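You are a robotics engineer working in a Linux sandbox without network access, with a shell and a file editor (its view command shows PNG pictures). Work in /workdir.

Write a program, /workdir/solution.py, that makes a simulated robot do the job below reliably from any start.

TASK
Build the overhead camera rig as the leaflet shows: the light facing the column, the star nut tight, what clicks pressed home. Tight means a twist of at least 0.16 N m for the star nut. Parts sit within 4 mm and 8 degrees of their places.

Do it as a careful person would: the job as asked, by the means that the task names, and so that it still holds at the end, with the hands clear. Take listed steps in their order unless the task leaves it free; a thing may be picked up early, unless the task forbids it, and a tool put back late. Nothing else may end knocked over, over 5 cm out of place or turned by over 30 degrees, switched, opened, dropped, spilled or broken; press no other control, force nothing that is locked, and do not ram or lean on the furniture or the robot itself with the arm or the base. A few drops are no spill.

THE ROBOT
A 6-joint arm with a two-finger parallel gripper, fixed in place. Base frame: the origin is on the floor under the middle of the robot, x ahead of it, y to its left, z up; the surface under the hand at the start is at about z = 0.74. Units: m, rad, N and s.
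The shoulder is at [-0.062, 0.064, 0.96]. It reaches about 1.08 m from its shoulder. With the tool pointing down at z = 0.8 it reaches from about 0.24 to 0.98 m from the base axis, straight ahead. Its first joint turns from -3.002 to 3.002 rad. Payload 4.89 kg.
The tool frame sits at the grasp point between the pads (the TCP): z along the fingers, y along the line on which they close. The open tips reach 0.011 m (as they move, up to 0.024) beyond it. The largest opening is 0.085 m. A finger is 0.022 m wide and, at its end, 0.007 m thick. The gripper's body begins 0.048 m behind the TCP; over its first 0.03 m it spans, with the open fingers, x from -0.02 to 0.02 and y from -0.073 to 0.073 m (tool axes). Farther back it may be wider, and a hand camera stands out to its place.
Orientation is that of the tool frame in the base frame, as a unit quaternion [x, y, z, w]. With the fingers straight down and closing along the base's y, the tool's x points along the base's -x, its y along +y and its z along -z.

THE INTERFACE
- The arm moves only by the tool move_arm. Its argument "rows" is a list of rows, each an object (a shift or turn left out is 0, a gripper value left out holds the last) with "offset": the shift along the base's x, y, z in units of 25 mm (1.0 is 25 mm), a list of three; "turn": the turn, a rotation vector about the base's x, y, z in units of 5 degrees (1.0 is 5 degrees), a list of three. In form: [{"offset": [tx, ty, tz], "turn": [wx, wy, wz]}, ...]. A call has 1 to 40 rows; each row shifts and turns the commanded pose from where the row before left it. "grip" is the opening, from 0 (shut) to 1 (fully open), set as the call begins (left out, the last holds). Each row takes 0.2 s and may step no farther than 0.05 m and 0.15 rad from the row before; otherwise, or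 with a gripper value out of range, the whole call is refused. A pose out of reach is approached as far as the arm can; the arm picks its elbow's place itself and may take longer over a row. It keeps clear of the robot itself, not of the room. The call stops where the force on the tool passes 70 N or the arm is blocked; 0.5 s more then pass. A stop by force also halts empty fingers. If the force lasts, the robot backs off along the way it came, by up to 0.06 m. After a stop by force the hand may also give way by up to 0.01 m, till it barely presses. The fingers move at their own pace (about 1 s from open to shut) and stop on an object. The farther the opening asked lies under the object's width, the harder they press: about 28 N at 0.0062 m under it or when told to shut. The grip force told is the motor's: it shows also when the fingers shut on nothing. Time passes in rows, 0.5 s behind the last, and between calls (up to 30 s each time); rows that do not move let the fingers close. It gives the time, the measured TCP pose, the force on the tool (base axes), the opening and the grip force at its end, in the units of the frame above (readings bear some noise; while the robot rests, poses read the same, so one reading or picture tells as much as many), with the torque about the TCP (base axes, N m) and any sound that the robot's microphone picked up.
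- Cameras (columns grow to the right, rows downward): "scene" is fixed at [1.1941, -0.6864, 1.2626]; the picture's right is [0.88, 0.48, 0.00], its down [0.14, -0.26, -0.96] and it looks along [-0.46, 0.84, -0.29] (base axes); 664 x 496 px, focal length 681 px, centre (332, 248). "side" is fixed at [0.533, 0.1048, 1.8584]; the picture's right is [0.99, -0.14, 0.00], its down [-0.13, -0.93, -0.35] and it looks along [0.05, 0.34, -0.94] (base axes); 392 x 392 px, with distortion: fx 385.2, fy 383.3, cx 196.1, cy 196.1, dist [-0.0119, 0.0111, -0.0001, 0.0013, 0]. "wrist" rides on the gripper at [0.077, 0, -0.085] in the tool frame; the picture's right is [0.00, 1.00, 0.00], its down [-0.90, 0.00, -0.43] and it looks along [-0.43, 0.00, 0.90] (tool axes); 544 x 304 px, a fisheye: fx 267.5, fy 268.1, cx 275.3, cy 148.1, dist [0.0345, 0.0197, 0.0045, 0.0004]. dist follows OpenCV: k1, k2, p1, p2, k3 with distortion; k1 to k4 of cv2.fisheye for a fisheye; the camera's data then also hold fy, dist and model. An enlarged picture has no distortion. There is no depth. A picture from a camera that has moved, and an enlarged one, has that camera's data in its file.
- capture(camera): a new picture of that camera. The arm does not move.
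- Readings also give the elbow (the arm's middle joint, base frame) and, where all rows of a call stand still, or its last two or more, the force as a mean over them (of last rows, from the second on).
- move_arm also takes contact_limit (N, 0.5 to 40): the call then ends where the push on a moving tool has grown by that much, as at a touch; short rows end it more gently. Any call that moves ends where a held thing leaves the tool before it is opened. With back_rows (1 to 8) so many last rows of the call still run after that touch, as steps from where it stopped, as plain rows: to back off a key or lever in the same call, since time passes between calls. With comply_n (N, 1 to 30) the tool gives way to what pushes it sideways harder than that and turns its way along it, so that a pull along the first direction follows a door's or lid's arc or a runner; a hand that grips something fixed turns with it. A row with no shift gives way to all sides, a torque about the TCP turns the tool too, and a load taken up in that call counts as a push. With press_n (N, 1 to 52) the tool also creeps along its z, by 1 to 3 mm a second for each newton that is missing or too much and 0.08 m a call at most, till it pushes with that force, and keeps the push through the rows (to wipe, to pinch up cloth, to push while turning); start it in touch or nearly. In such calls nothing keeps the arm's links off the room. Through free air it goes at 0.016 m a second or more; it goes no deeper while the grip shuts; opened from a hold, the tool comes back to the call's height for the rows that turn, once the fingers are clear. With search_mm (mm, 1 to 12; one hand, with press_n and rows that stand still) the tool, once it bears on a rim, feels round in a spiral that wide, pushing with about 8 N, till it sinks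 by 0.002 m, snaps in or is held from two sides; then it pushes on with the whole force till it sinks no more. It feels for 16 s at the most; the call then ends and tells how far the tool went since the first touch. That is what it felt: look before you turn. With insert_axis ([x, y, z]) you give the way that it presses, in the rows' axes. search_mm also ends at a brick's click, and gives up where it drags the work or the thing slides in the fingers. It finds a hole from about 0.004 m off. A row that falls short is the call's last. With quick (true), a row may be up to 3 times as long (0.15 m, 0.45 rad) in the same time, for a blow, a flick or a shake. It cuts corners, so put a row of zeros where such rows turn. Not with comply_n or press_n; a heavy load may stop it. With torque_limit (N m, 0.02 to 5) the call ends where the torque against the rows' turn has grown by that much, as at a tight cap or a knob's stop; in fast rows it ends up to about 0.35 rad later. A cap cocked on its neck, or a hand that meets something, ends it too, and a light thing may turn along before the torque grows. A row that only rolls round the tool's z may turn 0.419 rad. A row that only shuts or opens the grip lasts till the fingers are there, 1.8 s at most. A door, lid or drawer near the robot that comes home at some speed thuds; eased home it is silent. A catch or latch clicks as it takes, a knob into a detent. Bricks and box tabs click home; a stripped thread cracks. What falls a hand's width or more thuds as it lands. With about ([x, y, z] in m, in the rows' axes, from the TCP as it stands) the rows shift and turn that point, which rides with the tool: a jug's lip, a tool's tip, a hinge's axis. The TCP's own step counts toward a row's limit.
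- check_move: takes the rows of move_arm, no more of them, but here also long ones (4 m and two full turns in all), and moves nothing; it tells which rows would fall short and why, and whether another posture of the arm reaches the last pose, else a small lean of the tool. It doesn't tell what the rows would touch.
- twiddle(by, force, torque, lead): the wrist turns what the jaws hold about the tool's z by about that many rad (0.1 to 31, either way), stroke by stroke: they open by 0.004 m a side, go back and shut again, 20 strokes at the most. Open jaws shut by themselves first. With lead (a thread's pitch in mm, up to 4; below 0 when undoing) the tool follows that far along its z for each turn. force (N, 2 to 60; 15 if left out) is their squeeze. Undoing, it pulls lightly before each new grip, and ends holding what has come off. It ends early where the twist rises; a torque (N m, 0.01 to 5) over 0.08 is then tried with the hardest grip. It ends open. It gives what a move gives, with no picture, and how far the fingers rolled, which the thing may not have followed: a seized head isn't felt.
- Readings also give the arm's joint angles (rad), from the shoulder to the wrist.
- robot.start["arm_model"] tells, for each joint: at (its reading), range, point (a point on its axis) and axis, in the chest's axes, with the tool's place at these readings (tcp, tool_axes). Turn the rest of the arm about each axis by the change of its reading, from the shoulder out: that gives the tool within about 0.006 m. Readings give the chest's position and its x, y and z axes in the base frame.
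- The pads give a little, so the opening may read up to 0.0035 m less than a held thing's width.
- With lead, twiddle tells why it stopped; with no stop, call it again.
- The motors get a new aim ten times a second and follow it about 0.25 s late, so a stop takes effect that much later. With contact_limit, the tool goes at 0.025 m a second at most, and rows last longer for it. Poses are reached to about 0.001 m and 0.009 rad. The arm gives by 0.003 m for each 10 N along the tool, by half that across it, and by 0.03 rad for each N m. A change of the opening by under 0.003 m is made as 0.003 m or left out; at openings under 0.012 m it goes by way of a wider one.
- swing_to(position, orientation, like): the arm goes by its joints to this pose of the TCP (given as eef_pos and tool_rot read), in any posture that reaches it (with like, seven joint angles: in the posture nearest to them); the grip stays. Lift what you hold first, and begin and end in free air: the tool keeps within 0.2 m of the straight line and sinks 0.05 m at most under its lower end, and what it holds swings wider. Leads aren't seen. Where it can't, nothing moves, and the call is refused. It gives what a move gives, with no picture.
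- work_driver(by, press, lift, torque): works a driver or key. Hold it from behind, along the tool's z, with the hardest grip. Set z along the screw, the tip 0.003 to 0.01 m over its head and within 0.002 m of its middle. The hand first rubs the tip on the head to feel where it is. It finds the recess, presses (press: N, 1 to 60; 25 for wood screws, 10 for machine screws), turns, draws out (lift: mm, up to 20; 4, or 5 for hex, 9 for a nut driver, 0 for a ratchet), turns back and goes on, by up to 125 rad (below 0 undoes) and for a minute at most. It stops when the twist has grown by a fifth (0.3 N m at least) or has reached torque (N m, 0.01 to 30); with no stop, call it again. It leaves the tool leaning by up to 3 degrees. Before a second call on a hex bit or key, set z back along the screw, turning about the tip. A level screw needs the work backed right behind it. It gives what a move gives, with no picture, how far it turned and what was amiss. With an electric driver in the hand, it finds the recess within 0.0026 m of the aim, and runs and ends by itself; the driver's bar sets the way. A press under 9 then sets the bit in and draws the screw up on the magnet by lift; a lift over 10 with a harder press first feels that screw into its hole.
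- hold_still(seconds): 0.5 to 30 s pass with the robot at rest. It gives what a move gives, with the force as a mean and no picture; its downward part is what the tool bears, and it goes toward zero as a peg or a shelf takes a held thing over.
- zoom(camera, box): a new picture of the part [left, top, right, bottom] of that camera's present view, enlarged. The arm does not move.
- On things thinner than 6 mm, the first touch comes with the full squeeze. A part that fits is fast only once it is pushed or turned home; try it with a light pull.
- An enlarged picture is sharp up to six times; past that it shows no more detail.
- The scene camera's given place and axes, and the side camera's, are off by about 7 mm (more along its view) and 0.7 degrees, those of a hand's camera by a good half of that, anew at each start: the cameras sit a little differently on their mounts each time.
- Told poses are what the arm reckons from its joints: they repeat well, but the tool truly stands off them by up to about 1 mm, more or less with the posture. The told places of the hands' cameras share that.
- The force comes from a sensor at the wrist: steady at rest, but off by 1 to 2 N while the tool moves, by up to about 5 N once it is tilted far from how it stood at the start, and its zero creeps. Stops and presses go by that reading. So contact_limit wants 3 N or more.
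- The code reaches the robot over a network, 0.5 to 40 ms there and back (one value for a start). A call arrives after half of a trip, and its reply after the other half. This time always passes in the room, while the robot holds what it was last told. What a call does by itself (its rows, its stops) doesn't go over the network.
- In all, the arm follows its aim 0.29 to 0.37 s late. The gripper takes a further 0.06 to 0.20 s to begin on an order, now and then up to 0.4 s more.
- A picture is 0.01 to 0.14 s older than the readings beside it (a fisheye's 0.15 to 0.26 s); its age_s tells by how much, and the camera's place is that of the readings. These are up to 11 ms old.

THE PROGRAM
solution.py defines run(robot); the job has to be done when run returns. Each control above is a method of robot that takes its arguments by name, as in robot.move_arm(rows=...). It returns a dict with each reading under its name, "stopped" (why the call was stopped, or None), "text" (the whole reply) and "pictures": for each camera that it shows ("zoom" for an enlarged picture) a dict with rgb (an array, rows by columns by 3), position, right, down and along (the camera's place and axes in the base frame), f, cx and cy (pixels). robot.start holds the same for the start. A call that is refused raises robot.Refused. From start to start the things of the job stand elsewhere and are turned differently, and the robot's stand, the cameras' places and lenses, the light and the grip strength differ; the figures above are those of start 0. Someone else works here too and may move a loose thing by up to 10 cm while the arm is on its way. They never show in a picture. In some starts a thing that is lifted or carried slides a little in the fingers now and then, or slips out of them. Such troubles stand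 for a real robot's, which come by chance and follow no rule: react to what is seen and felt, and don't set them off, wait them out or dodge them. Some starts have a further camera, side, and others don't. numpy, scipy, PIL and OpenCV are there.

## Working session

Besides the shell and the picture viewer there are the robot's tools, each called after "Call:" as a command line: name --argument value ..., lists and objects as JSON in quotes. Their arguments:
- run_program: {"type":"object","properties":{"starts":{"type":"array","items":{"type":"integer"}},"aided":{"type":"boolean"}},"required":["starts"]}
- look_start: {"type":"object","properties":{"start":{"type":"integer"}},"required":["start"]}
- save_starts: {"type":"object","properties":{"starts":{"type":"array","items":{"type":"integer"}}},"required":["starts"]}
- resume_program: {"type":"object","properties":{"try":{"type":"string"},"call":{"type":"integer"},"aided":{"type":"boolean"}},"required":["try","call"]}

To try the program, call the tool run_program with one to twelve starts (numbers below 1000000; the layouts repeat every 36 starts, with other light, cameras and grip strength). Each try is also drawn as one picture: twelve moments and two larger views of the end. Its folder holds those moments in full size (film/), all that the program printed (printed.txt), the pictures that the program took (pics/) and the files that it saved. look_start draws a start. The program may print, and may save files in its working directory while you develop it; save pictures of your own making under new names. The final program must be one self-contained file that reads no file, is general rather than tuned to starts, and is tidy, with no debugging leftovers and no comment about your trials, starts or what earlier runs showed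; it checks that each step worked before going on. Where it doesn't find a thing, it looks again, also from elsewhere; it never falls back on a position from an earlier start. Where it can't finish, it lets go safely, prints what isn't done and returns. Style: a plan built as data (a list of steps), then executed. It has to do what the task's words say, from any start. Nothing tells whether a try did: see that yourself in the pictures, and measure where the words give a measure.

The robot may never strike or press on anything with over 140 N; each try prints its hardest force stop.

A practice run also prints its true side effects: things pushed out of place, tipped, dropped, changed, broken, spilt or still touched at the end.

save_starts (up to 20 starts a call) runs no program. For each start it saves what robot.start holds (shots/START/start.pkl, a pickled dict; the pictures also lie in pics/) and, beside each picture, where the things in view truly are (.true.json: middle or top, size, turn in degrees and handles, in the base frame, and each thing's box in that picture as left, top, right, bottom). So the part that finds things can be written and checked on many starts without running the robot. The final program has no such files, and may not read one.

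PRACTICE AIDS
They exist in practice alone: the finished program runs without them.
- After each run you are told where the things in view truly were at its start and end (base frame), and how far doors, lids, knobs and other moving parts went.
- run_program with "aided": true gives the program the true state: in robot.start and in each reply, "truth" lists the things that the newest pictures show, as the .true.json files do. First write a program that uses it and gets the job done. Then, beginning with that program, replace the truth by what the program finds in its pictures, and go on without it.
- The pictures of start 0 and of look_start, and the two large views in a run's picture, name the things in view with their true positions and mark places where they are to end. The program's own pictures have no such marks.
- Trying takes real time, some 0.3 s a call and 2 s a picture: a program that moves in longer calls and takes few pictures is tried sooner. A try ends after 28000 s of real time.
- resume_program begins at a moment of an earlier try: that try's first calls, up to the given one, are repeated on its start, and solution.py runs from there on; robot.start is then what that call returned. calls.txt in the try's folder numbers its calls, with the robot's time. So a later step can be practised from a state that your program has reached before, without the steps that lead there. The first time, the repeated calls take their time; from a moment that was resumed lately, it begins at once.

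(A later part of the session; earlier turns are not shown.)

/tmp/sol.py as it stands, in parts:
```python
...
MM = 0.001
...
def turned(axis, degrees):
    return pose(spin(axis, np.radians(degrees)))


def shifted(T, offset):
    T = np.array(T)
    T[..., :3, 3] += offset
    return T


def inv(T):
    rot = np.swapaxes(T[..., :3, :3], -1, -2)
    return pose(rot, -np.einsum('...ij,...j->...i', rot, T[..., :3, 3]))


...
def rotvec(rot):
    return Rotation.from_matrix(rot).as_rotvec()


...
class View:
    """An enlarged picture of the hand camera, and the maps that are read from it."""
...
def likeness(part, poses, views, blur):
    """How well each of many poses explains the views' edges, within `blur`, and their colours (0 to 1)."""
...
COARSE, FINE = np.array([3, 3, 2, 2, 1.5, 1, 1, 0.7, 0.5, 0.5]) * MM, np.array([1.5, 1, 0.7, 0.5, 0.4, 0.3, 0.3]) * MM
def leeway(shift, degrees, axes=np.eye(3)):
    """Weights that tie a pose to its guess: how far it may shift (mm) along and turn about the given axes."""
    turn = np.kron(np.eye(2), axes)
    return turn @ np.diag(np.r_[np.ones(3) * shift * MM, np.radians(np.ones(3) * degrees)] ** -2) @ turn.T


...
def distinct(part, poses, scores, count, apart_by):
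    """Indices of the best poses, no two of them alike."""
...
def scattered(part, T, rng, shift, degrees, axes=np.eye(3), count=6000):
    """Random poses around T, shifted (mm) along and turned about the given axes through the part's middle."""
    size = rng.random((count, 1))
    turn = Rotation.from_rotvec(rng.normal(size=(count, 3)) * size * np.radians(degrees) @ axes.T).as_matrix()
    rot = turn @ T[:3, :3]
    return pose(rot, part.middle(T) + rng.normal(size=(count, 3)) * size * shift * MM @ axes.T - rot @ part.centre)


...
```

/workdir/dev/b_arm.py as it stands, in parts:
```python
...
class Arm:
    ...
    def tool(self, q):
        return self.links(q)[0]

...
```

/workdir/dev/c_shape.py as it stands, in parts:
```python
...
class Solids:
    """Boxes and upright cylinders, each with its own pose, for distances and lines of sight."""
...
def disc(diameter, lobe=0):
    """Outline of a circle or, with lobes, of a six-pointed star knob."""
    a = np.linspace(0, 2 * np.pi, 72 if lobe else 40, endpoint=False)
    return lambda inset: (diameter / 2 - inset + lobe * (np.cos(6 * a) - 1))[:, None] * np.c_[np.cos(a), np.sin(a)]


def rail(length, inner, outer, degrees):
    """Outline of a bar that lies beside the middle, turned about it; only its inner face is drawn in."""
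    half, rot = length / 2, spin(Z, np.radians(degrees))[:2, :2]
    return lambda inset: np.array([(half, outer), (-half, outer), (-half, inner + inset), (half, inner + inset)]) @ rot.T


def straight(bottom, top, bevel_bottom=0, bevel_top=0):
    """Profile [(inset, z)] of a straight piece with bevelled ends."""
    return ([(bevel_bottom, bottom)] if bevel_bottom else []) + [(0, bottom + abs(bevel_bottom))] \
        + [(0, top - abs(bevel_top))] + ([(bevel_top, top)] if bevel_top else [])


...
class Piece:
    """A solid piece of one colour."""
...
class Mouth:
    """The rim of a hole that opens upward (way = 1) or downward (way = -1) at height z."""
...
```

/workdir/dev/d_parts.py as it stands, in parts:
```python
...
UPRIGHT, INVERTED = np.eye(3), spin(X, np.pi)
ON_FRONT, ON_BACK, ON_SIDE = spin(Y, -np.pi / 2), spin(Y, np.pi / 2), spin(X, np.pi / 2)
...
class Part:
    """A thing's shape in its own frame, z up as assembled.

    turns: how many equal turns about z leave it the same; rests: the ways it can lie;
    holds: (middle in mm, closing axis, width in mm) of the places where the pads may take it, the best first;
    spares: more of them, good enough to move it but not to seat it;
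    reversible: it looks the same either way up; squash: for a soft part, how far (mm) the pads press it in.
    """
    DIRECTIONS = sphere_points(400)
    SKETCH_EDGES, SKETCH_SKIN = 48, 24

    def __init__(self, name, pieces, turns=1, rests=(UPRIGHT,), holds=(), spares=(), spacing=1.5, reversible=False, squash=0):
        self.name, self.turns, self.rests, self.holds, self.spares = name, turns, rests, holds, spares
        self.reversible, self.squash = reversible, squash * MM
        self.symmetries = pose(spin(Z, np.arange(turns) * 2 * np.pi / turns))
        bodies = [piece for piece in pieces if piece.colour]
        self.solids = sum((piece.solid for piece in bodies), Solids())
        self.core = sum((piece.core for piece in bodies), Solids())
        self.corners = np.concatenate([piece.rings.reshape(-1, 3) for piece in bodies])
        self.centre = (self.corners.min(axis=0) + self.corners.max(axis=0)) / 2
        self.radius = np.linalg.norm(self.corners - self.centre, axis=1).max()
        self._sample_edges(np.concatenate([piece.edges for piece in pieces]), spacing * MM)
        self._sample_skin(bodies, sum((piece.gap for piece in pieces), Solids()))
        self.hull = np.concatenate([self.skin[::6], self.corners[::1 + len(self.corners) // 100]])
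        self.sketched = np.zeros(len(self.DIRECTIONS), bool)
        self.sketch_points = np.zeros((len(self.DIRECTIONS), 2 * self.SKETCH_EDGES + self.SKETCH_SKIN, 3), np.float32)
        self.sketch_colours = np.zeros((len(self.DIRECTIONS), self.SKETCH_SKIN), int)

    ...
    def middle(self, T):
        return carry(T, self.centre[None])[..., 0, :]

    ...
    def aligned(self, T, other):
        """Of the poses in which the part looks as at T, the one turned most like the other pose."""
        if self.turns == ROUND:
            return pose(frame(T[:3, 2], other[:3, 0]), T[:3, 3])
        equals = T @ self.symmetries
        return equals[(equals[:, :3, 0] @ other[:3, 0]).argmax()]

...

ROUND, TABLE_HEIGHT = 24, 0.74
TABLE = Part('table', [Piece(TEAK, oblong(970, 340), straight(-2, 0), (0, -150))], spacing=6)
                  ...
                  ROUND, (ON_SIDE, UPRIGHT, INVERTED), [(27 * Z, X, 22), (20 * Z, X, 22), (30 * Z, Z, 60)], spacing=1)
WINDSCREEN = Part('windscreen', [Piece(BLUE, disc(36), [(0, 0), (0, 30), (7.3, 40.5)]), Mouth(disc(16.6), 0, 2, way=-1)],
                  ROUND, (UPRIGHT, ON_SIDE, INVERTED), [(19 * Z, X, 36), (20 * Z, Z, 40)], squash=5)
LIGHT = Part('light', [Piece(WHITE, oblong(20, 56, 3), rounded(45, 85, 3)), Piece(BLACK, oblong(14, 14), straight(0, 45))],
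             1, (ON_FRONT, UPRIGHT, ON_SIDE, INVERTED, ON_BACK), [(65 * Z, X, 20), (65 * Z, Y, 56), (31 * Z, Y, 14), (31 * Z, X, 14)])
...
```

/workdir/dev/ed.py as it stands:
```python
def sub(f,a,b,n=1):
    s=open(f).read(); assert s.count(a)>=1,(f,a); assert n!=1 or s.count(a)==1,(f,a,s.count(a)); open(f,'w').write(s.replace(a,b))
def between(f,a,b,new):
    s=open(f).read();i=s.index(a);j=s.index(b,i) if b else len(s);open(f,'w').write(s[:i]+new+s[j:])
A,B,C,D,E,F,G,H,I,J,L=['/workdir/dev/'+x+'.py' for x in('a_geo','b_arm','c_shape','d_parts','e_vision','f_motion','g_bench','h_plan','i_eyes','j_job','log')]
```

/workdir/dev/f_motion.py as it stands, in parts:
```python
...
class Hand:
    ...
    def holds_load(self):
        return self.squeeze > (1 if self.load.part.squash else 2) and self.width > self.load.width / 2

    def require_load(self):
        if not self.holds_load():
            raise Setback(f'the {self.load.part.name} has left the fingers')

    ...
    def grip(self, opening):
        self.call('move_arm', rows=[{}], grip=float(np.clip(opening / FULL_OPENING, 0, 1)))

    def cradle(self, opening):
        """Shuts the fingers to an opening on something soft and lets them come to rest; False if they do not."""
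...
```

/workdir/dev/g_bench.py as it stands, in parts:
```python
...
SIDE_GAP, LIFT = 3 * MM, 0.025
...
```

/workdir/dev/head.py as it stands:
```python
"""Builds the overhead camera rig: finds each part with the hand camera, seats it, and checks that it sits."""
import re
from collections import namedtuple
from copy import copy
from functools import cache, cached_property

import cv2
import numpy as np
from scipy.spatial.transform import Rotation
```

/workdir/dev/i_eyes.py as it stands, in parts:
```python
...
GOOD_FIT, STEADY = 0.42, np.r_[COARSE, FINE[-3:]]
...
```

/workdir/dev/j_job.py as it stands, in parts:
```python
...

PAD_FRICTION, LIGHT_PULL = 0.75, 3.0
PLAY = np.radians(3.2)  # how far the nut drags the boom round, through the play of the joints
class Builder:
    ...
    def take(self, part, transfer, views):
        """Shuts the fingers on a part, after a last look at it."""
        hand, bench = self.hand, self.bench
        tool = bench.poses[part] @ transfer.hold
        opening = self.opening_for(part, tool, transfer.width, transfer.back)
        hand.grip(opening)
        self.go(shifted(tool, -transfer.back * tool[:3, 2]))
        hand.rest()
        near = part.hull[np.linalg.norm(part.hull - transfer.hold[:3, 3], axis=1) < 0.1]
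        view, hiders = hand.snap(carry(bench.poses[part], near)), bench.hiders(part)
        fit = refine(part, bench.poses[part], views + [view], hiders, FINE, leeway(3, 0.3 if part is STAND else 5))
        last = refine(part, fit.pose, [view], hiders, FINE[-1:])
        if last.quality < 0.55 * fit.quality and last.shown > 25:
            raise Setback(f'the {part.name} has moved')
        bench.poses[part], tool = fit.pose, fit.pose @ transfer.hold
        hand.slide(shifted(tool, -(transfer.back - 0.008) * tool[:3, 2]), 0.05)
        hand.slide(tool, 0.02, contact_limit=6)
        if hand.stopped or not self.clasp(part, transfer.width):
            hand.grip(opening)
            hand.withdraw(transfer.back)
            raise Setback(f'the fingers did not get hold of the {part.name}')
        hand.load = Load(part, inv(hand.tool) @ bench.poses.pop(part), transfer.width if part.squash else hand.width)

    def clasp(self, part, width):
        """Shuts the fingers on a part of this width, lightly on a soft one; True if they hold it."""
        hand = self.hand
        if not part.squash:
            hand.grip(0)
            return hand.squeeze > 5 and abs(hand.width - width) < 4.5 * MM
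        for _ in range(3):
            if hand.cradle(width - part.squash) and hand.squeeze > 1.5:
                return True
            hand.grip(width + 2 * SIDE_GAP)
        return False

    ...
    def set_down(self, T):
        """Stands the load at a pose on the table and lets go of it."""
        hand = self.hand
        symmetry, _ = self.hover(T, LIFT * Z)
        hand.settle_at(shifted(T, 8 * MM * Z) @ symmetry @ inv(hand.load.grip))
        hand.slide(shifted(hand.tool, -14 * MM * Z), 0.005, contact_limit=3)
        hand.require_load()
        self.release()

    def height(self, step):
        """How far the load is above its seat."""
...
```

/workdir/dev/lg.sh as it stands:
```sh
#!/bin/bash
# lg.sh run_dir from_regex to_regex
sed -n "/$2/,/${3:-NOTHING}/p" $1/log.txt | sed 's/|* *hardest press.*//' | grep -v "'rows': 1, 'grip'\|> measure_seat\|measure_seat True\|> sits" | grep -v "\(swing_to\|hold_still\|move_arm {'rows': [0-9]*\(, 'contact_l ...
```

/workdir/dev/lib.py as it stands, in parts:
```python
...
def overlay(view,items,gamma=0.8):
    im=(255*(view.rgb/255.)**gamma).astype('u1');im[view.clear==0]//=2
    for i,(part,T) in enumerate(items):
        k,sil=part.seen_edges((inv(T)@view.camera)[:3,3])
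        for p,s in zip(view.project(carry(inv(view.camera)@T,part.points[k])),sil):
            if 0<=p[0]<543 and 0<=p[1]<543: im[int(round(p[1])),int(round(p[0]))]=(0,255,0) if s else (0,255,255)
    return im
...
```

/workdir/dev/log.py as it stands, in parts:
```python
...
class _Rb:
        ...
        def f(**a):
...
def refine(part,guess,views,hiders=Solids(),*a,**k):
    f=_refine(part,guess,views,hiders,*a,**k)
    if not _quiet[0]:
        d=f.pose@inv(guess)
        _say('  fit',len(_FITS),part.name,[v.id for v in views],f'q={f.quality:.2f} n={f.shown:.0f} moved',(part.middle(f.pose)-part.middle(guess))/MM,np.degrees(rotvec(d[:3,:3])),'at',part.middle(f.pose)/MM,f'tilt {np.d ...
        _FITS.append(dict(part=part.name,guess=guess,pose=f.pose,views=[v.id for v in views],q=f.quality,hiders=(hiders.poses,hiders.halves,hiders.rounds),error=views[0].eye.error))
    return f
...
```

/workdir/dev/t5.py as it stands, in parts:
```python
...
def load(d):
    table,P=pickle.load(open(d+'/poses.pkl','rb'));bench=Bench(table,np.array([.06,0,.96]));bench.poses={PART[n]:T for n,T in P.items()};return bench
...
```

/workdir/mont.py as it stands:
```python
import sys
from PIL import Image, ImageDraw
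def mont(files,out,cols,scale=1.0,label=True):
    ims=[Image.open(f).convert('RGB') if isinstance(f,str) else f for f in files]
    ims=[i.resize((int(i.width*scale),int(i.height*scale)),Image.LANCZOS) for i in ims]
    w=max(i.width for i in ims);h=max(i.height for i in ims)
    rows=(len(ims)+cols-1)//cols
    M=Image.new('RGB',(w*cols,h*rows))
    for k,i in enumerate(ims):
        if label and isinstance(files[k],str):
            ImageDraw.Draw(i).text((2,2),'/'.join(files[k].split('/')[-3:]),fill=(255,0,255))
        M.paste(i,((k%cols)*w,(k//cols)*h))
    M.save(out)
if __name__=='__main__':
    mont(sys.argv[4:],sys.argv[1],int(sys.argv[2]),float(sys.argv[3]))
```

```bash
cd /workdir; for s in 0 1 12; do echo == $s; W=170 dev/lg.sh runs/033_start$s "> take windscreen" "> advance light\|no way to see" | grep -v "  fit [0-9]* \(micro\|boom\)" | head -48; done
```

```text
== 0
 858 > take windscreen #532
 864.8 fit 99 windscreen [92,93,94] q=0.52 n=270 moved [-0.18 -0.08 0.83] [0.07 0.2 2.04] at [864.4 118.59 768.83] tilt 0.4
 864.8 fit 100 windscreen [94] q=0.46 n=76 moved [0 0.05 0.19] [-0.14 0.26 1.44] at [864.41 118.64 769.02] tilt 0.2
 874.9 fit 101 windscreen [95] q=0.43 n=59 moved [0 0 -0.] [-0 0 0.] at [865.73 121.68 796.11] tilt 10.3
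 874.9 load 0.3 N moved [3.17 0.44 -2.46] [0.04 -10.4 -0.03]
 874.9 > line_up windscreen #545
 881.2 fit 102 windscreen [96] q=0.51 n=59 moved [0 0 -0.] [0 -0 0.] at [600.03 500.76 1022.69] tilt 1.2
 881.2 load 0.1 N moved [-0.07 0.44 -0.07] [-0.31 -0.05 -0.11]
 881.2 fit 103 microphone [96] q=0.53 n=73 moved [0.36 0.67 0.33] [0.05 0.04 0.] at [598.77 502.09 962.53] tilt 1.6
 883.3 > lower windscreen #553
 886.2 #554 {11,cl: 4} [601.1 496.6 1014.3] F [0.7 0 1.3] M [0.05,0.08,0.05] w 0.0324 2.7 
 887.9 #555 {8,cl: 4} [600.5 497 1007.6] F [-0.4 1.3 -2.] M [0.03,0.1,0.06] w 0.0324 2.7 STOP6 
 889.5 #556 {5,cl: 5} [601 497.6 1005.3] F [-0.6 1.1 -0.1] M [0.02,0.07,0.06] w 0.0324 3 STOP5 
 889.5 height 4.8 0 0
 889.5 > press windscreen #556
 891 #557 {4,press_n: 6.0} [601.1 497.5 1003.4] F [-0.7 0.3 3.3] M [0.04,0.07,0.05] w 0.0329 3.6 
 893.3 #558 {8,press_n: 1.0} [600.9 497.8 1003.4] F [-0.6 0.7 0.7] M [0.04,0.06,0.05] w 0.0324 2.7 
 893.3 height 2.9 0 0
 903 fit 104 microphone [97,98] q=0.26 n=89 moved [0 0 -0.] [-0 0 -0.] at [599.48 501.88 962.21] tilt 1.8
 903 follow microphone True [0.7 -0.21 -0.32]
 903 fit 105 windscreen [97,98] q=0.57 n=208 moved [-0.3 0.81 1.19] [-0.42 -0.07 -1.57] at [599.84 502.02 993.64] tilt 1.5
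 903 sits True [0.76 1.17 0.4 0.]
 903 = state 10 call 567
 903 > advance light #567
== 1
1080.9 > take windscreen #730
1087 fit 118 windscreen [120,121,122] q=0.50 n=225 moved [-0.01 0.1 0.26] [0.01 -0.1 0.77] at [763.35 291.32 768.5] tilt 0.3
1087 fit 119 windscreen [122] q=0.45 n=76 moved [0.14 -0.03 0.1] [-0.04 -0.55 -0.5] at [763.49 291.29 768.6] tilt 0.9
1097 fit 120 windscreen [123] q=0.40 n=56 moved [0 -0 -0.] [0 0 -0.] at [766.9 289.76 796.75] tilt 9.8
1097 load 0.8 N moved [4.11 1.05 -3.73] [0.9 -10.08 -0.05]
1097 > line_up windscreen #743
1103.3 fit 121 windscreen [124] q=0.56 n=74 moved [0 0 -0.] [-0 0 0.] at [665.02 541.06 1011.] tilt 41.3
1103.3 load -0.1 N moved [-14.12 -0.31 8.71] [-0.39 -40.57 -0.18]
1110.6 fit 122 windscreen [125] q=0.56 n=73 moved [0 0 0.] [0 0 -0.] at [677.85 541.62 1023.78] tilt 1.8
1110.6 load 0.7 N moved [1.19 -0.31 -0.64] [0.03 -0.36 0.16]
1110.6 fit 123 microphone [125] q=0 n=0 moved [-0 0 0.] [-0 -0 0.] at [676.09 543.18 961.76] tilt 1.5
1112.9 > lower windscreen #757
1115.5 #758 {10,cl: 4} [673.7 546.3 1023.7] F [-1.4 -0.1 3.] M [-0.18,-0.28,0.03] w 0.0324 3.3 
1116.9 #759 {9,cl: 4} [673.4 546.5 1020.] F [-2.1 0.8 -0.1] M [-0.13,-0.23,0.04] w 0.0324 3.5 STOP4 
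1118.6 #760 {7,cl: 5} [673.2 546.6 1016.4] F [-2.3 1.2 0.4] M [-0.11,-0.2,0.02] w 0.0324 2.3 STOP6 
1122.8 #761 {4,press_n: 9.0,search_mm: 4} [672.5 548.2 994.] F [-2.6 1.5 -0.3] M [-0.2,-0.31,0.04] w 0.032 1.5 stopped in row 4: the held thing left the tool the tool wen
1124.3 #762 {4,press_n: 1.0} [672.4 548.4 992.8] F [-3 1.8 1.2] M [-0.18,-0.31,0.04] w 0.0316 1.2 
1124.3 height -16.3 0 0
1124.3 > press windscreen #762
1124.3 height -0 0 0
1127.3 #764 {5} [640.4 575 1027.2] F [-2.5 1.2 -0.7] M [-0.2,-0.33,0.02] w 0.0496 0.1 heard: thud
1135.1 fit 124 microphone [126,127] q=0.36 n=88 moved [0 -0 0.] [0 -0 -0.] at [677.02 542.5 961.51] tilt 2.0
1135.1 follow microphone True [0.93 -0.68 -0.25]
1135.1 fit 125 windscreen [126,127] q=0 n=210 moved [0.4 0.62 -1.68] [0.91 -0.3 -1.16] at [678.09 542.27 990.06] tilt 2.7
1135.1 sits False [1.06 -1.69 1 0.01]
1135.1 ! Setback in advance the windscreen does not sit
1135.1 = state 14 call 772
1135.1 > advance windscreen #772
1143 fit 126 microphone [128,129] q=0.51 n=146 moved [-0 -0 -0.] [-0 0 -0.] at [675.75 543.03 961.13] tilt 1.5
1143 follow microphone True [-1.27 0.53 -0.38]
1148.6 fit 127 microphone [130,131] q=0.54 n=125 moved [0 0 0.] [-0 0 -0.] at [676.09 542.54 961.5] tilt 1.6
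1148.6 follow microphone True [0.34 -0.49 0.37]
1148.6 fit 128 windscreen [130,131] q=0.03 n=216 moved [-1.06 1.07 1.01] [-0.91 0.25 -0.66] at [675.51 542.95 992.74] tilt 1.2
1148.6 sits False [22.17 -3.59 23.08 1.91]
1148.6 > locate windscreen #785
1155.7 fit 129 windscreen [132,133] q=0.07 n=193 moved [2.95 -0.9 -0.21] [6.46 -6.09 -3.77] at [689.17 523.27 985.77] tilt 31.4
1155.7 fit 130 windscreen [132,133] q=0.08 n=182 moved [0.04 0.33 -0.77] [0.18 -1.04 0.11] at [706.06 535.28 973.23] tilt 23.3
1155.7 > look_around #791
1181.4 fit 131 stand [134,135,136,137,138,139,140] q=0.55 n=1013 moved [-0.45 -0.25 -0.18] [0.03 -0 0.04] at [694.74 510.68 762.04] tilt 0.0
1181.4 > identify #814
1181.4 poses {colu: [443,703,748],came: [712,494,937],stan: [695,511,762],blac: [641,589,817],silv: [641,588,905],boom: [663,563,944],star: [641,588,950],coun: [605,644,9
1181.4 ! Setback in locate there is no way to see the windscreen
== 12
1016 > take windscreen #639
1022.7 fit 106 windscreen [102,103,104] q=0.59 n=264 moved [0.69 -0.4 0.53] [-0.4 0.21 -0.38] at [24.89 -808.89 767.77] tilt 0.3
1022.7 fit 107 windscreen [104] q=0.57 n=103 moved [-0.14 -0.02 0.54] [-0.12 -0.06 0.37] at [24.76 -808.91 768.31] tilt 0.2
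1033 fit 108 windscreen [105] q=0.47 n=77 moved [-0 0 -0.] [-0 0 -0.] at [30.09 -808 785.47] tilt 11.5
1033 load 0.9 N moved [-6.96 0.96 5.35] [0.29 -11.73 0.08]
1033 > line_up windscreen #652
1040 fit 109 windscreen [106] q=0.48 n=66 moved [-0 -0 0.] [0 -0 -0.] at [371.53 -484.26 1028.26] tilt 6.8
1040 load -0.3 N moved [4.67 0.09 -4.93] [-0.04 -4.98 0.01]
1043.5 fit 110 windscreen [107] q=0.46 n=64 moved [0 -0 0.] [0 0 0.] at [373.72 -482.81 1022.16] tilt 2.0
1043.5 load -0.5 N moved [-0.13 0.06 -0.47] [-0.2 -0.24 -0.13]
1043.5 fit 111 microphone [107] q=0 n=0 moved [0 0 0.] [0 0 -0.] at [374.41 -481.78 961.38] tilt 1.6
1045.6 > lower windscreen #664
1047.4 #665 {10,cl: 4} [377.1 -481.9 1023.2] F [0.9 -1.3 0.3] M [0.17,0.15,-0.1] w 0.032 3.6 STOP6 
1049.1 #666 {8,cl: 5} [376.5 -482.4 1020.8] F [0.7 -1.1 -0.2] M [0.13,0.18,-0.1] w 0.032 3.2 STOP6 
1058 #667 {4,press_n: 9.0,search_mm: 4} [376 -482 972.1] F [0.8 -1.2 1.9] M [0.09,0.19,-0.05] w 0.0312 0.9 the tool went since the first touch: [-0.0007,0.0002,-0.0471]
1059.6 #668 {4,press_n: 1.0} [376 -482 972.] F [0.7 -0.9 0.7] M [0.11,0.17,-0.07] w 0.0312 1.2 
1059.6 height -30.1 0 0
1059.6 > press windscreen #668
1059.6 height -0 0 0
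1069.7 fit 112 microphone [108,109] q=0.34 n=98 moved [-0 -0 -0.] [0 -0 -0.] at [373.79 -482.64 961.23] tilt 1.4
1069.7 follow microphone True [-0.62 -0.86 -0.15]
1069.7 fit 113 windscreen [108,109] q=0.24 n=210 moved [0.92 -0.15 -0.35] [0.09 0.99 1.36] at [374.5 -483.51 991.12] tilt 1.6
1069.7 sits False [0.95 10.94 18.97 0.75]
1069.7 ! Setback in advance the windscreen does not sit
1069.7 = state 12 call 677
1069.7 > advance windscreen #677
1081.3 fit 114 microphone [110,111] q=0.47 n=272 moved [0 0 -0.] [-0 0 -0.] at [374.38 -481.81 961.21] tilt 1.7
1081.3 follow microphone True [0.58 0.83 -0.02]
1089 fit 115 microphone [112,113] q=0.46 n=280 moved [-0 0 -0.] [0 -0 -0.] at [373.44 -481.92 960.75] tilt 1.6
1089 follow microphone True [-0.93 -0.11 -0.46]
1089 fit 116 windscreen [112,113] q=0.25 n=221 moved [-1.13 -1.24 4.74] [-1.11 -1.62 -2.56] at [371.78 -483.8 995.73] tilt 2.7
1089 sits False [0.96 11.11 18.89 0.3]
1089 > locate windscreen #691
1096.7 fit 117 windscreen [114,115] q=0.65 n=218 moved [0.3 0.07 -0.38] [-0.83 -1.78 5.74] at [369.12 -486.9 1000.47] tilt 21.2
1096.7 fit 118 windscreen [114,115] q=0.53 n=220 moved [-0.16 -0.11 -0.11] [0.35 0.51 -1.92] at [368.92 -486.99 1000.35] tilt 21.0
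1096.7 transfer windscreen 0.41 w 0.036000000000000004 z [0 0 -1.] at [0 0 26.77] stop None
1096.7 > take windscreen #697
1103.7 fit 119 windscreen [114,115,116] q=0.59 n=326 moved [0.5 0.34 0.94] [-0.9 0.06 -0.09] at [369.42 -486.65 1001.29] tilt 20.4
1103.7 fit 120 windscreen [116] q=0.57 n=108 moved [0.14 -0.16 0.55] [0.18 0.39 -0.67] at [369.56 -486.81 1001.84] tilt 20.2
1114 fit 121 windscreen [117] q=0.52 n=66 moved [0 0 -0.] [-0 0 0.] at [365.79 -483.61 1016.82] tilt 23.3
1114 load 0.6 N moved [-6.4 -0.59 8.52] [-0.38 -33.08 -0.19]
1114 > line_up windscreen #710
1119.9 fit 122 windscreen [118] q=0.48 n=61 moved [-0 0 0.] [-0 -0 0.] at [371.61 -483.61 1022.] tilt 0.3
1119.9 load -0 N moved [0.52 -0.12 -0.78] [-0.14 -1.63 -0.3]
1119.9 fit 123 microphone [118] q=0 n=0 moved [-0 0 0.] [0 0 0.] at [373.45 -481.92 960.75] tilt 1.6
1122.2 > lower windscreen #717
1124.5 #718 {11,cl: 4} [369.4 -487.2 1023.3] F [-1.2 -1.1 0.3] M [0.14,-0.21,0.03] w 0.0324 3 STOP9 
1126.2 #719 {5,cl: 5} [370 -486.9 1020.8] F [-0.9 -0.5 3.5] M [0.13,-0.25,0.0] w 0.0324 3 
```

```bash
cd /workdir; for r in 024_start0 024_start2 024_start4 027_start0 027_start2 027_start5 033_start0 033_start1 033_start3 033_start7 033_start12 033_start16; do echo == $r; sed -n '/> advance windscreen/,/> advance light/p' runs/$r/log.txt | grep "transfer windscreen\|  load \| height\|  sits" | sed 's/  */ /g; s/transfer windscreen//; s/0.036000000000000004/36/; s/N moved//; s/stop None//' | head -7 | cut -c8-90 | tr '\n' ';' | cut -c1-520; echo; done
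```

```text
== 024_start0
 0.48 w 36 z [ 0. 0. -1.] at [ 0. 0. 31.77] q [-0.02 0.98 1.06 2.03 1.57 2.77] ;load 0.5  [-7.54 0.63 9.13] [ 0.61 -33.53 0.2 ];load 0.8  [-1.36 0.73 -0.01] [ 0.57 -1.5 0.38]; 0.54 w 36 z [ 0. 0. -1.] at [ 0. 0. 31.77] q [ 0.05 1.06 0.89 1.95 1.58 -0.18] ; 0.46 w 36 z [-0.25 0.07 -0.97] at [ 3.19 -0.86 31.33] q [0.12 1.09 0.86 1.96 1.83 ; 0.71 w 36 z [ 0. 0. -1.] at [ 0. 0. 31.77] q [ 0.05 1.07 0.88 1.95 1.57 -0.19] ;load 0.4  [ 3.62 0.24 -3.14] [ -0.37 -10.1 0.06];

== 024_start2
 1.97 w 36 z [-0. -1. -0.] at [ 0. 12.77 19. ] q [-0.09 0.87 1.29 2.17 1.56 0.02] ; 1.8 w 36 z [-0. -0.97 -0.26] at [ 0. 12.33 22.3 ] q [-0.06 1.03 0.94 1.69 1.67 0.0;load 0.7  [-0.67 0.23 1.09] [-0.05 0.33 0.25];load -3.4  [-0.75 0.17 -0.18] [ 0.02 -0.03 -0.02];height -0.3 0 0;height -0.0 0 0;sits True [0.29 2.05 0.65 0. ];

== 024_start4
 0.56 w 36 z [ 0. 0. -1.] at [ 0. 0. 31.77] q [-0.12 0.81 1.39 2.2 1.57 2.71] ; 0.44 w 36 z [-0.13 0.22 -0.97] at [ 1.65 -2.86 31.33] q [-0.2 0.83 1.34 2.08 1.33 ; 0.6 w 36 z [ 0. 0. -1.] at [ 0. 0. 26.77] q [-0.11 0.82 1.39 2.21 1.57 -2.6 ] ; 0.66 w 36 z [ 0. 0. -1.] at [ 0. 0. 26.77] q [-0.11 0.82 1.39 2.21 1.57 1.4 ] ; 0.82 w 36 z [ 0. 0.5 -0.87] at [ 0. -6.38 30.06] q [-0.28 0.85 1.37 2.05 1.07 1.23;load 0.2  [-0.54 -0.56 0.8 ] [-0.3 1.17 -0.19];load -0.6  [ 0.65 0.14 -0.65] [-0.14 0.05 -0.07];

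== 027_start0
 0.54 w 36 z [ 0. 0. -1.] at [ 0. 0. 31.77] q [-0.02 0.97 1.07 2.05 1.57 2.77] ;load 0.5  [-14.79 1.18 7.41] [ -0.39 -24.23 -0.16];load 0.3  [-0.57 0.33 -0.01] [-0.4 0.05 -0.24];load -0.5  [-0.16 0.27 -0.64] [-0.49 -0.66 -0.28]; 0.49 w 36 z [ 0.26 0. -0.97] at [-3.3 0. 31.33] q [ 0.91 0.68 1.77 2.65 1.74 -2.5 ;load 0.9  [-5.77 0.54 2.65] [ -0.32 -36.92 -0.05];load 1.1  [ 0.04 0.57 -0.89] [ 0.23 -1.35 0.32];

== 027_start2
 1.74 w 36 z [-0.48 -0.84 -0.26] at [ 6.17 10.68 22.3 ] q [-0.07 1.02 0.94 1.7 1.63;load 0.5  [-17.53 -0.06 16.33] [ -0.03 -16.79 0.04];load -2.6  [-0.18 -0.08 0.13] [-0.06 -0.32 0.07];height 5.6 0 0;height -0.0 -1 1;sits False [26.05 26.55 41.69 0.31];sits False [17.51 6.07 20.26 1.89];

== 027_start5
 0.43 w 36 z [ 0. 0. -1.] at [ 0. 0. 31.77] q [0.24 0.8 1.44 2.24 1.58 1.38] ;load 1.5  [-10.39 0.76 9.84] [ 0.23 -31.56 0.09];load 2.0  [-0.04 0.56 0.04] [ 0.2 -0.04 0.02];load 2.3  [ 1.58 0.54 -1.76] [0.2 0.07 0.14]; 0.54 w 36 z [ 0. 0. -1.] at [ 0. 0. 31.77] q [0.76 0.66 1.69 2.35 1.58 1.85] ;load 0.3  [-9.46 0.23 7.97] [ -0.13 -31.07 0.06];load 1.2  [ 1.3 -0.24 -1.89] [-0.09 -0.58 -0.1 ];

== 033_start0
 0.46 w 36 z [ 0. 0. -1.] at [ 0. 0. 31.77] ;load 0.3  [ 3.17 0.44 -2.46] [ 0.04 -10.4 -0.03];load 0.1  [-0.07 0.44 -0.07] [-0.31 -0.05 -0.11];height 4.8 0 0;height 2.9 0 0;sits True [0.76 1.17 0.4 0. ];

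== 033_start1
 0.43 w 36 z [ 0. 0. -1.] at [ 0. 0. 31.77] ;load 0.8  [ 4.11 1.05 -3.73] [ 0.9 -10.08 -0.05];load -0.1  [-14.12 -0.31 8.71] [ -0.39 -40.57 -0.18];load 0.7  [ 1.19 -0.31 -0.64] [ 0.03 -0.36 0.16];height -16.3 0 0;height -0.0 0 0;sits False [ 1.06 -1.69 1. 0.01];

== 033_start3
 1.4 w 36 z [ 0.25 0.43 -0.87] at [-3.19 -5.53 30.06] ;load 0.6  [-2.51 0.29 2.09] [-0.3 -2.73 0.17];load 0.0  [ 0.55 -0.52 -0.8 ] [-0.83 1.65 0.47];height 5.3 0 0;height 2.8 0 0;sits False [2.98 1.71 4.7 0.19];sits False [0.48 5.46 0.36 0. ];

== 033_start7
 0.36 w 36 z [ 0. 0. -1.] at [ 0. 0. 31.77] ;load 0.5  [-10. 0.49 5.13] [ 0.83 -50.4 0.38];load 1.3  [-0.33 -0.55 -0.79] [0.05 0.3 0.07]; 1.89 w 36 z [ 0.22 -0.84 -0.5 ] at [-3.76 14.03 27.38] ;load 0.7  [-2.67 -0.35 5.75] [-0.2 8.99 -0.22];load 0.3  [-1.37 0.4 0.77] [ 0.35 -1.08 0.45];height -15.6 0 0;

== 033_start12
 0.97 w 36 z [-0.26 0. -0.97] at [ 3.3 -0. 31.33] ;load 0.9  [-6.96 0.96 5.35] [ 0.29 -11.73 0.08];load -0.3  [ 4.67 0.09 -4.93] [-0.04 -4.98 0.01];load -0.5  [-0.13 0.06 -0.47] [-0.2 -0.24 -0.13];height -30.1 0 0;height -0.0 0 0;sits False [ 0.95 10.94 18.97 0.75];

== 033_start16
 1.87 w 36 z [ 0.25 0.43 -0.87] at [-4.19 -7.26 33.52] ;load 0.3  [-2.4 -0.19 2.68] [-0.94 -3.7 0.67];load -0.0  [ 0.87 0.1 -1.54] [-0.05 3.86 0.07];height -0.5 0 0;height -0.0 0 0;sits True [0.56 1.15 0.52 0. ];
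```

```bash
cd /workdir; cat dev/sh.py | head -30; python3 dev/sh.py runs/033_start1 3 0.8 f119 f120 f121 p123 p124 p125
```

```text
# usage: sh.py run_dir out cols scale item...   item = pID (picture) or fID (fit, all its views) or fID:k
from lib import *
d=sys.argv[1];D=pickle.load(open(d+'/log.pkl','rb'))
class E: pass
eye=E();eye.mount,eye.error,eye.cast=D['mount'],D['error'],D['cast']
PART={p.name:p for p in LOOSE+BOARDS+[STAND,TABLE]}
def view(i):
    P=D['pics'][i];return View({**P['pic'],'rgb':cv2.imdecode(P['pic']['rgb'],1)},eye,P['opening'])
if __name__=='__main__':
    ims=[]
    for it in sys.argv[4:]:
        if it[0]=='p': ids,items=[int(it[1:])],[]
        else:
            f=D['fits'][int(it[1:].split(':')[0])];ids=f['views'] if ':' not in it else [f['views'][int(it.split(':')[1])]];items=[(PART[f['part']],f['pose'])]
        for i in ids:
            im=overlay(view(i),items).copy();cv2.putText(im,f'{it} p{i} t={D["pics"][i]["t"]:.0f}',(5,22),0,0.7,(255,0,255),2);ims.append(Image.fromarray(im))
    mont(ims,'/tmp/m.png',int(sys.argv[2]),float(sys.argv[3]))
```

View /tmp/m.png

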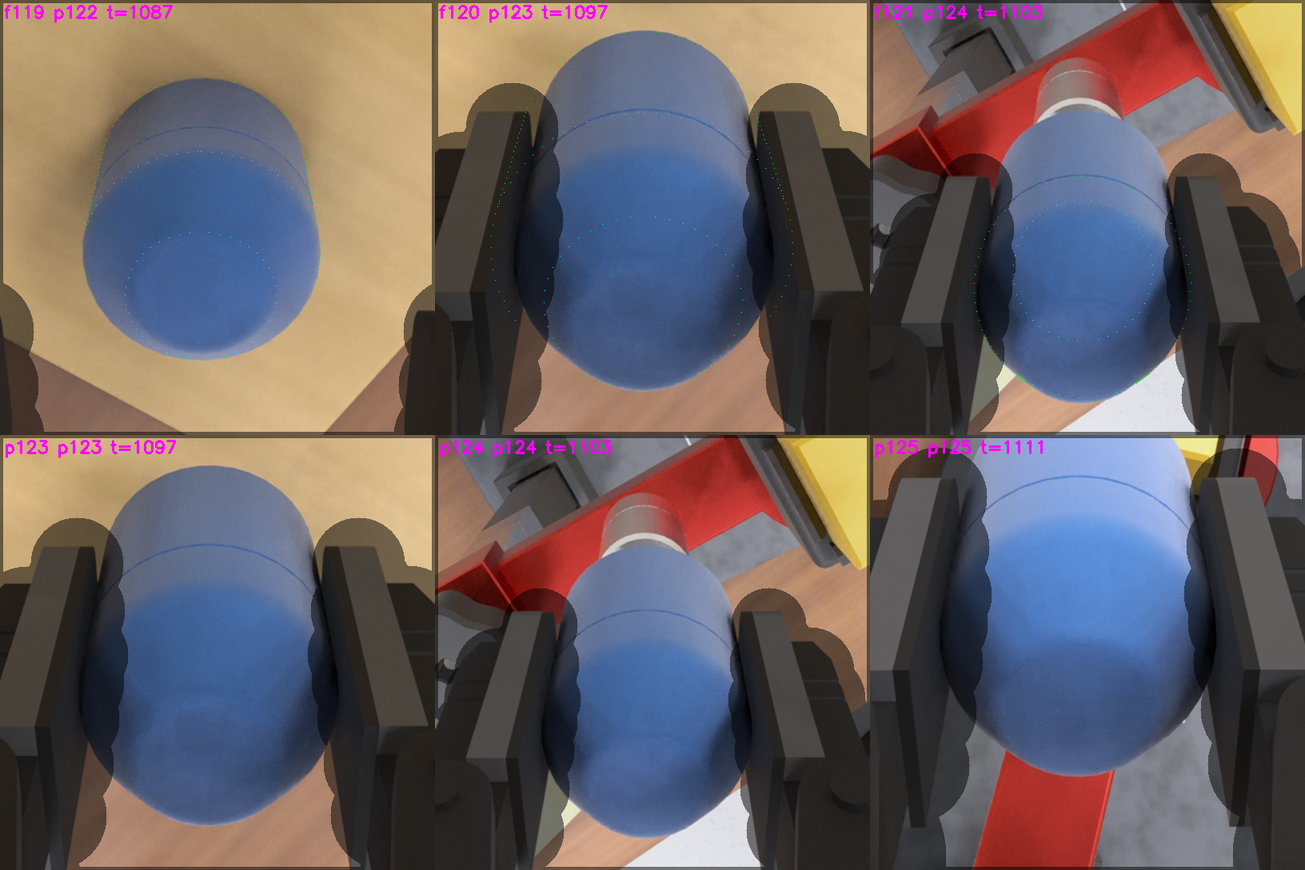

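```bash
cd /workdir; cat > dev/q.py <<'EOF'
import sys;sys.argv=['x','runs/033_start1']
from lib import *
class E: pass
def loadrun(d):
    D=pickle.load(open(d+'/log.pkl','rb'));eye=E();eye.mount,eye.error,eye.cast=D['mount'],D['error'],D['cast']
    return D,(lambda i:View({**D['pics'][i]['pic'],'rgb':cv2.imdecode(D['pics'][i]['pic']['rgb'],1)},eye,D['pics'][i]['opening'])),eye
def mk(z,d=36,top=40.5,ins=7.3,sh=30): return Part('w',[Piece(BLUE,disc(d),straight(0,z-.3)),Piece(BLUE,disc(d),[(0,z+.3),(0,sh),(ins,top)]),Mouth(disc(16.6),0,2,way=-1)],ROUND)
if __name__=='__main__':
  S=[]
  for d in ('runs/033_start1','runs/033_start12','runs/033_start0'):
    D,view,eye=loadrun(d);f=[f for f in D['fits'] if f['part']=='windscreen' and len(f['views'])==3][0];S.append((f['pose'],[view(i) for i in f['views']]))
  for z in (17,18,19,20,21,22,23):
    P=mk(z);print(z,[round(refine(P,T,V,blurs=FINE,tie=leeway(.7,.5)).quality,2) for T,V in S])
EOF
python3 dev/q.py
```

```text
17 [np.float64(0.4), np.float64(0.43), np.float64(0.4)]
18 [np.float64(0.4), np.float64(0.44), np.float64(0.41)]
19 [np.float64(0.44), np.float64(0.45), np.float64(0.42)]
20 [np.float64(0.5), np.float64(0.47), np.float64(0.49)]
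21 [np.float64(0.52), np.float64(0.52), np.float64(0.53)]
22 [np.float64(0.51), np.float64(0.53), np.float64(0.52)]
23 [np.float64(0.49), np.float64(0.49), np.float64(0.48)]
```

```bash
cd /workdir; cp dev/q.py dev/rl.py; cat > dev/q.py <<'EOF'
from rl import *
from scipy.optimize import minimize
S=[]
for d in ('runs/033_start1','runs/033_start12','runs/033_start0','runs/033_start3','runs/033_start16'):
    D,view,eye=loadrun(d);F=[f for f in D['fits'] if f['part']=='windscreen'];k=[i for i,f in enumerate(F) if len(f['views'])==3][0];f=F[k]
    S.append((f['pose'],[view(i) for i in f['views']],view(F[k+2]['views'][0]),eye))
for z in (21,21.5):
  for sh,top,ins in ((30,40.5,7.3),(31,41,7.3),(31,40,7.3),(30,40,6.5)):
    P=mk(z,36,top,ins,sh);print(z,sh,top,ins,np.array([refine(P,T,V,blurs=FINE,tie=leeway(1,1)).quality for T,V,_,_ in S]))
P=mk(21.3);ims=[]
for T,V,v,eye in S:
    T=refine(P,T,V,blurs=FINE,tie=leeway(1,1)).pose;tool=v.told@inv(eye.mount);g=shifted(T,LIFT*Z);grip=inv(tool)@g
    f=refine(P,g,[v],Solids(),STEADY[2:],leeway((3,.5,3),(.7,4,.7),grip[:3,:3].T));g2=inv(tool)@f.pose
    print(round(f.quality,2),(P.middle(g2)-P.middle(grip))/MM,np.degrees(rotvec(g2[:3,:3]@grip[:3,:3].T)))
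    im=overlay(v,[(P,g)]);ims.append(Image.fromarray(cv2.dilate(im,np.ones((2,2)))))
mont(ims,'/tmp/m.png',3,.8)
EOF
python3 dev/q.py
```

```text
21 30 40.5 7.3 [0.52 0.52 0.54 0.49 0.42]
21 31 41 7.3 [0.49 0.51 0.51 0.49 0.43]
21 31 40 7.3 [0.52 0.54 0.54 0.53 0.46]
21 30 40 6.5 [0.5  0.51 0.52 0.48 0.41]
21.5 30 40.5 7.3 [0.51 0.52 0.53 0.49 0.42]
21.5 31 41 7.3 [0.49 0.52 0.51 0.49 0.42]
21.5 31 40 7.3 [0.52 0.56 0.55 0.54 0.47]
21.5 30 40 6.5 [0.49 0.51 0.51 0.47 0.41]
0.41 [-2.49  0.68  3.98] [1.07 0.73 0.02]
0.39 [ 1.16  0.42 -1.74] [ 0.34 -0.27  0.11]
0.48 [-2.38  0.64  3.8 ] [1.09 0.65 0.01]
0.5 [-0.99  0.4   2.05] [-0.1   2.12  0.07]
0.47 [-1.1   0.67  1.76] [-0.42  1.61  0.21]
```

View /tmp/m.png

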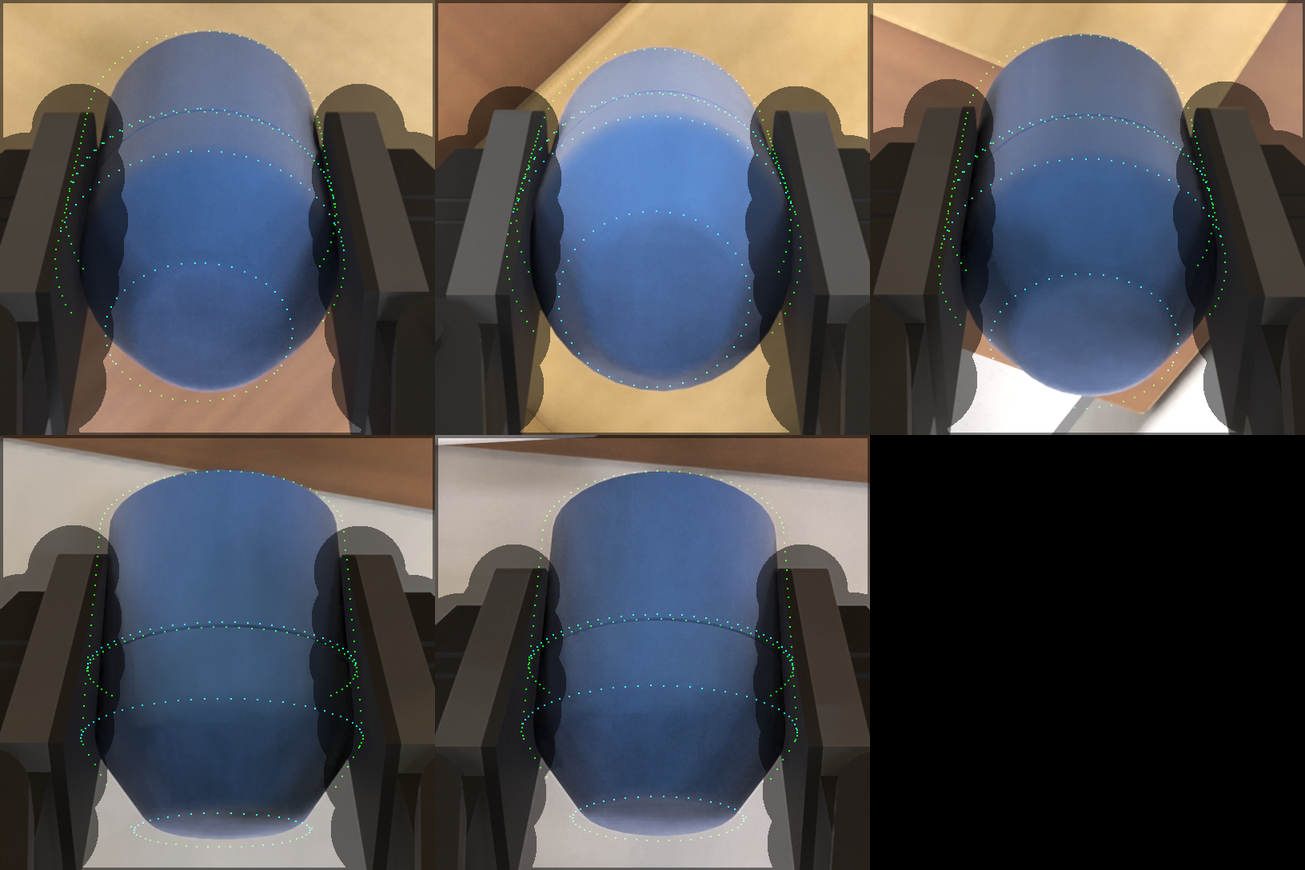

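```bash
cd /workdir/dev; python3 - <<'EOF'
from ed import *
sub(C,'''def rail(''','''def oval(length, width):
    return lambda inset: disc(width)(inset) * (length / width, 1)


def rail(''')
between(D,"WINDSCREEN = Part(","LIGHT = Part(","""WINDSCREEN = Part('windscreen', foam(disc(36)), ROUND, (UPRIGHT, ON_SIDE, INVERTED), [(19 * Z, X, 36)], [(20 * Z, Z, 40)],
                  squashed=Part('windscreen', foam(oval(32.4, 36))))
""")
sub(D,'''ROUND, TABLE_HEIGHT =''','''def foam(outline):
    return [Piece(BLUE, outline, straight(0, 21.1)), Piece(BLUE, outline, [(0, 21.7), (0, 31), (7.3, 40)]),
            Mouth(disc(16.6), 0, 2, way=-1)]


ROUND, TABLE_HEIGHT =''')
sub(D,"squash: for a soft part, how far (mm) the pads press it in.","squashed: for a soft part, its shape with the pads pressing along x.")
sub(D,"reversible=False, squash=0)","reversible=False, squashed=None)")
sub(D,"self.reversible, self.squash = reversible, squash * MM","self.reversible, self.squashed = reversible, squashed")
sub(F,"self.load.part.squash else","self.load.part.squashed else")
sub(J,"transfer.width if part.squash else","transfer.width if part.squashed else")
sub(J,"if not part.squash:","if not part.squashed:")
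sub(J,"hand.cradle(width - part.squash)","hand.cradle(width - SQUASH)")
sub(J,"PAD_FRICTION, LIGHT_PULL = 0.75, 3.0","PAD_FRICTION, LIGHT_PULL, SQUASH = 0.75, 3.0, 5 * MM")
sub(I,"""        hand.require_load()
        guess, hiders""","""        hand.require_load()
        if part.squashed:
            part, grip = part.squashed, part.aligned(grip, turned(Z, 89))
        guess, hiders""")
EOF
cd ..; cat > dev/q.py <<'EOF'
from rl import *
rng=np.random.default_rng(0)
for d in ('033_start1','033_start12','033_start0','033_start3','033_start16','033_start7','027_start0','027_start5'):
    D,view,eye=loadrun('runs/'+d);F=[f for f in D['fits'] if f['part']=='windscreen'];k=[i for i,f in enumerate(F) if len(f['views'])==3][0];f=F[k]
    T=refine(WINDSCREEN,f['pose'],[view(i) for i in f['views']],blurs=FINE,tie=leeway(1,1)).pose
    v=view(F[k+2]['views'][0]);tool=v.told@inv(eye.mount);grip=inv(tool)@shifted(T,LIFT*Z);part,grip=WINDSCREEN.squashed,WINDSCREEN.aligned(grip,turned(Z,89))
    for j in (2,3):
        v=view(F[k+j]['views'][0]);tool=v.told@inv(eye.mount);guess=tool@grip
        tie=leeway((3,.5,3),(.7,4,.7),grip[:3,:3].T);fit=refine(part,guess,[v],Solids(),STEADY[2:],tie)
        slips=scattered(part,guess,rng,(10,0,10),(0,25,0),tool[:3,:3]);slips=slips[distinct(part,slips,likeness(part,slips,[v],1.5*MM),5,3*MM)]
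        o=max((refine(part,T,[v],Solids(),STEADY[2:],tie) for T in slips),key=lambda f:f.quality)
        out=[]
        for f in (fit,o):
            g2=inv(tool)@f.pose;out+=[round(f.quality,2),((part.middle(g2)-part.middle(grip))/MM).round(1),np.degrees(rotvec(g2[:3,:3]@grip[:3,:3].T)).round(1)]
        print(d,*out)
EOF
python3 dev/q.py
```

```text
033_start1 0.51 [-0.3  1.2  0.1] [-0.3 -0.2 -0.1] 0.51 [-0.3  1.2  0.1] [-0.3 -0.2 -0.1]
033_start1 0.56 [-0.3  1.2  0.2] [-0.2 -0.1 -0. ] 0.56 [-0.3  1.2  0.2] [-0.2 -0.  -0. ]
033_start12 0.57 [ 0.5  0.9 -0.5] [-0.  -0.4  0.1] 0.57 [ 0.2  0.9 -0.2] [0.  0.1 0.1]
033_start12 0.58 [ 0.7  1.  -0.7] [ 0.1 -0.5  0.1] 0.49 [-3.1  0.5 -1.7] [  0.4 -33.9   0.3]
033_start0 0.56 [-0.4  0.7  0.5] [ 0.   0.3 -0. ] 0.57 [-0.5  0.8  0.7] [0.1 0.7 0.1]
033_start0 0.59 [-0.2  0.7  0.4] [-0.   0.1 -0. ] 0.59 [-0.2  0.7  0.4] [ 0.   0.1 -0. ]
033_start3 0.62 [0.3 0.2 0. ] [ 0.4  1.2 -0.2] 0.62 [ 0.3  0.2 -0. ] [ 0.3  1.2 -0.2]
033_start3 0.66 [ 0.5  0.2 -0.3] [ 0.4  1.3 -0.1] 0.66 [ 0.5  0.2 -0.3] [ 0.4  1.3 -0.1]
033_start16 0.64 [ 0.3  0.1 -0.5] [ 0.3  1.  -0. ] 0.64 [ 0.3  0.1 -0.5] [ 0.3  1.  -0.1]
033_start16 0.66 [ 0.5  0.2 -0.7] [ 0.1  1.  -0. ] 0.66 [ 0.4  0.2 -0.7] [ 0.1  1.  -0. ]
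033_start7 0.61 [-0.5  0.7  0.3] [-0.1  0.5  0. ] 0.61 [-0.5  0.7  0.3] [-0.1  0.5 -0. ]
033_start7 0.59 [-0.5  0.8  0.3] [-0.1  0.3  0.1] 0.61 [-0.9  0.8  0.7] [-0.   1.   0.1]
027_start0 0.32 [-2.6  0.4  3.2] [ 0.5  0.7 -0. ] 0.35 [-8.8  1.   4.8] [  0.5 -36.8   0.2]
027_start0 0.35 [-2.4  0.3  2.8] [0.3 0.8 0. ] 0.35 [-2.5  0.2  2.9] [0.4 0.4 0.1]
027_start5 0.35 [-1.9  0.6  3.3] [0.6 0.5 0. ] 0.37 [-8.1  0.9  6.2] [  0.5 -34.3   0.6]
027_start5 0.38 [-2.2  0.9  3.8] [0.3 1.1 0. ] 0.44 [-9.1  0.9  8.1] [  0.5 -31.4   0.3]
```

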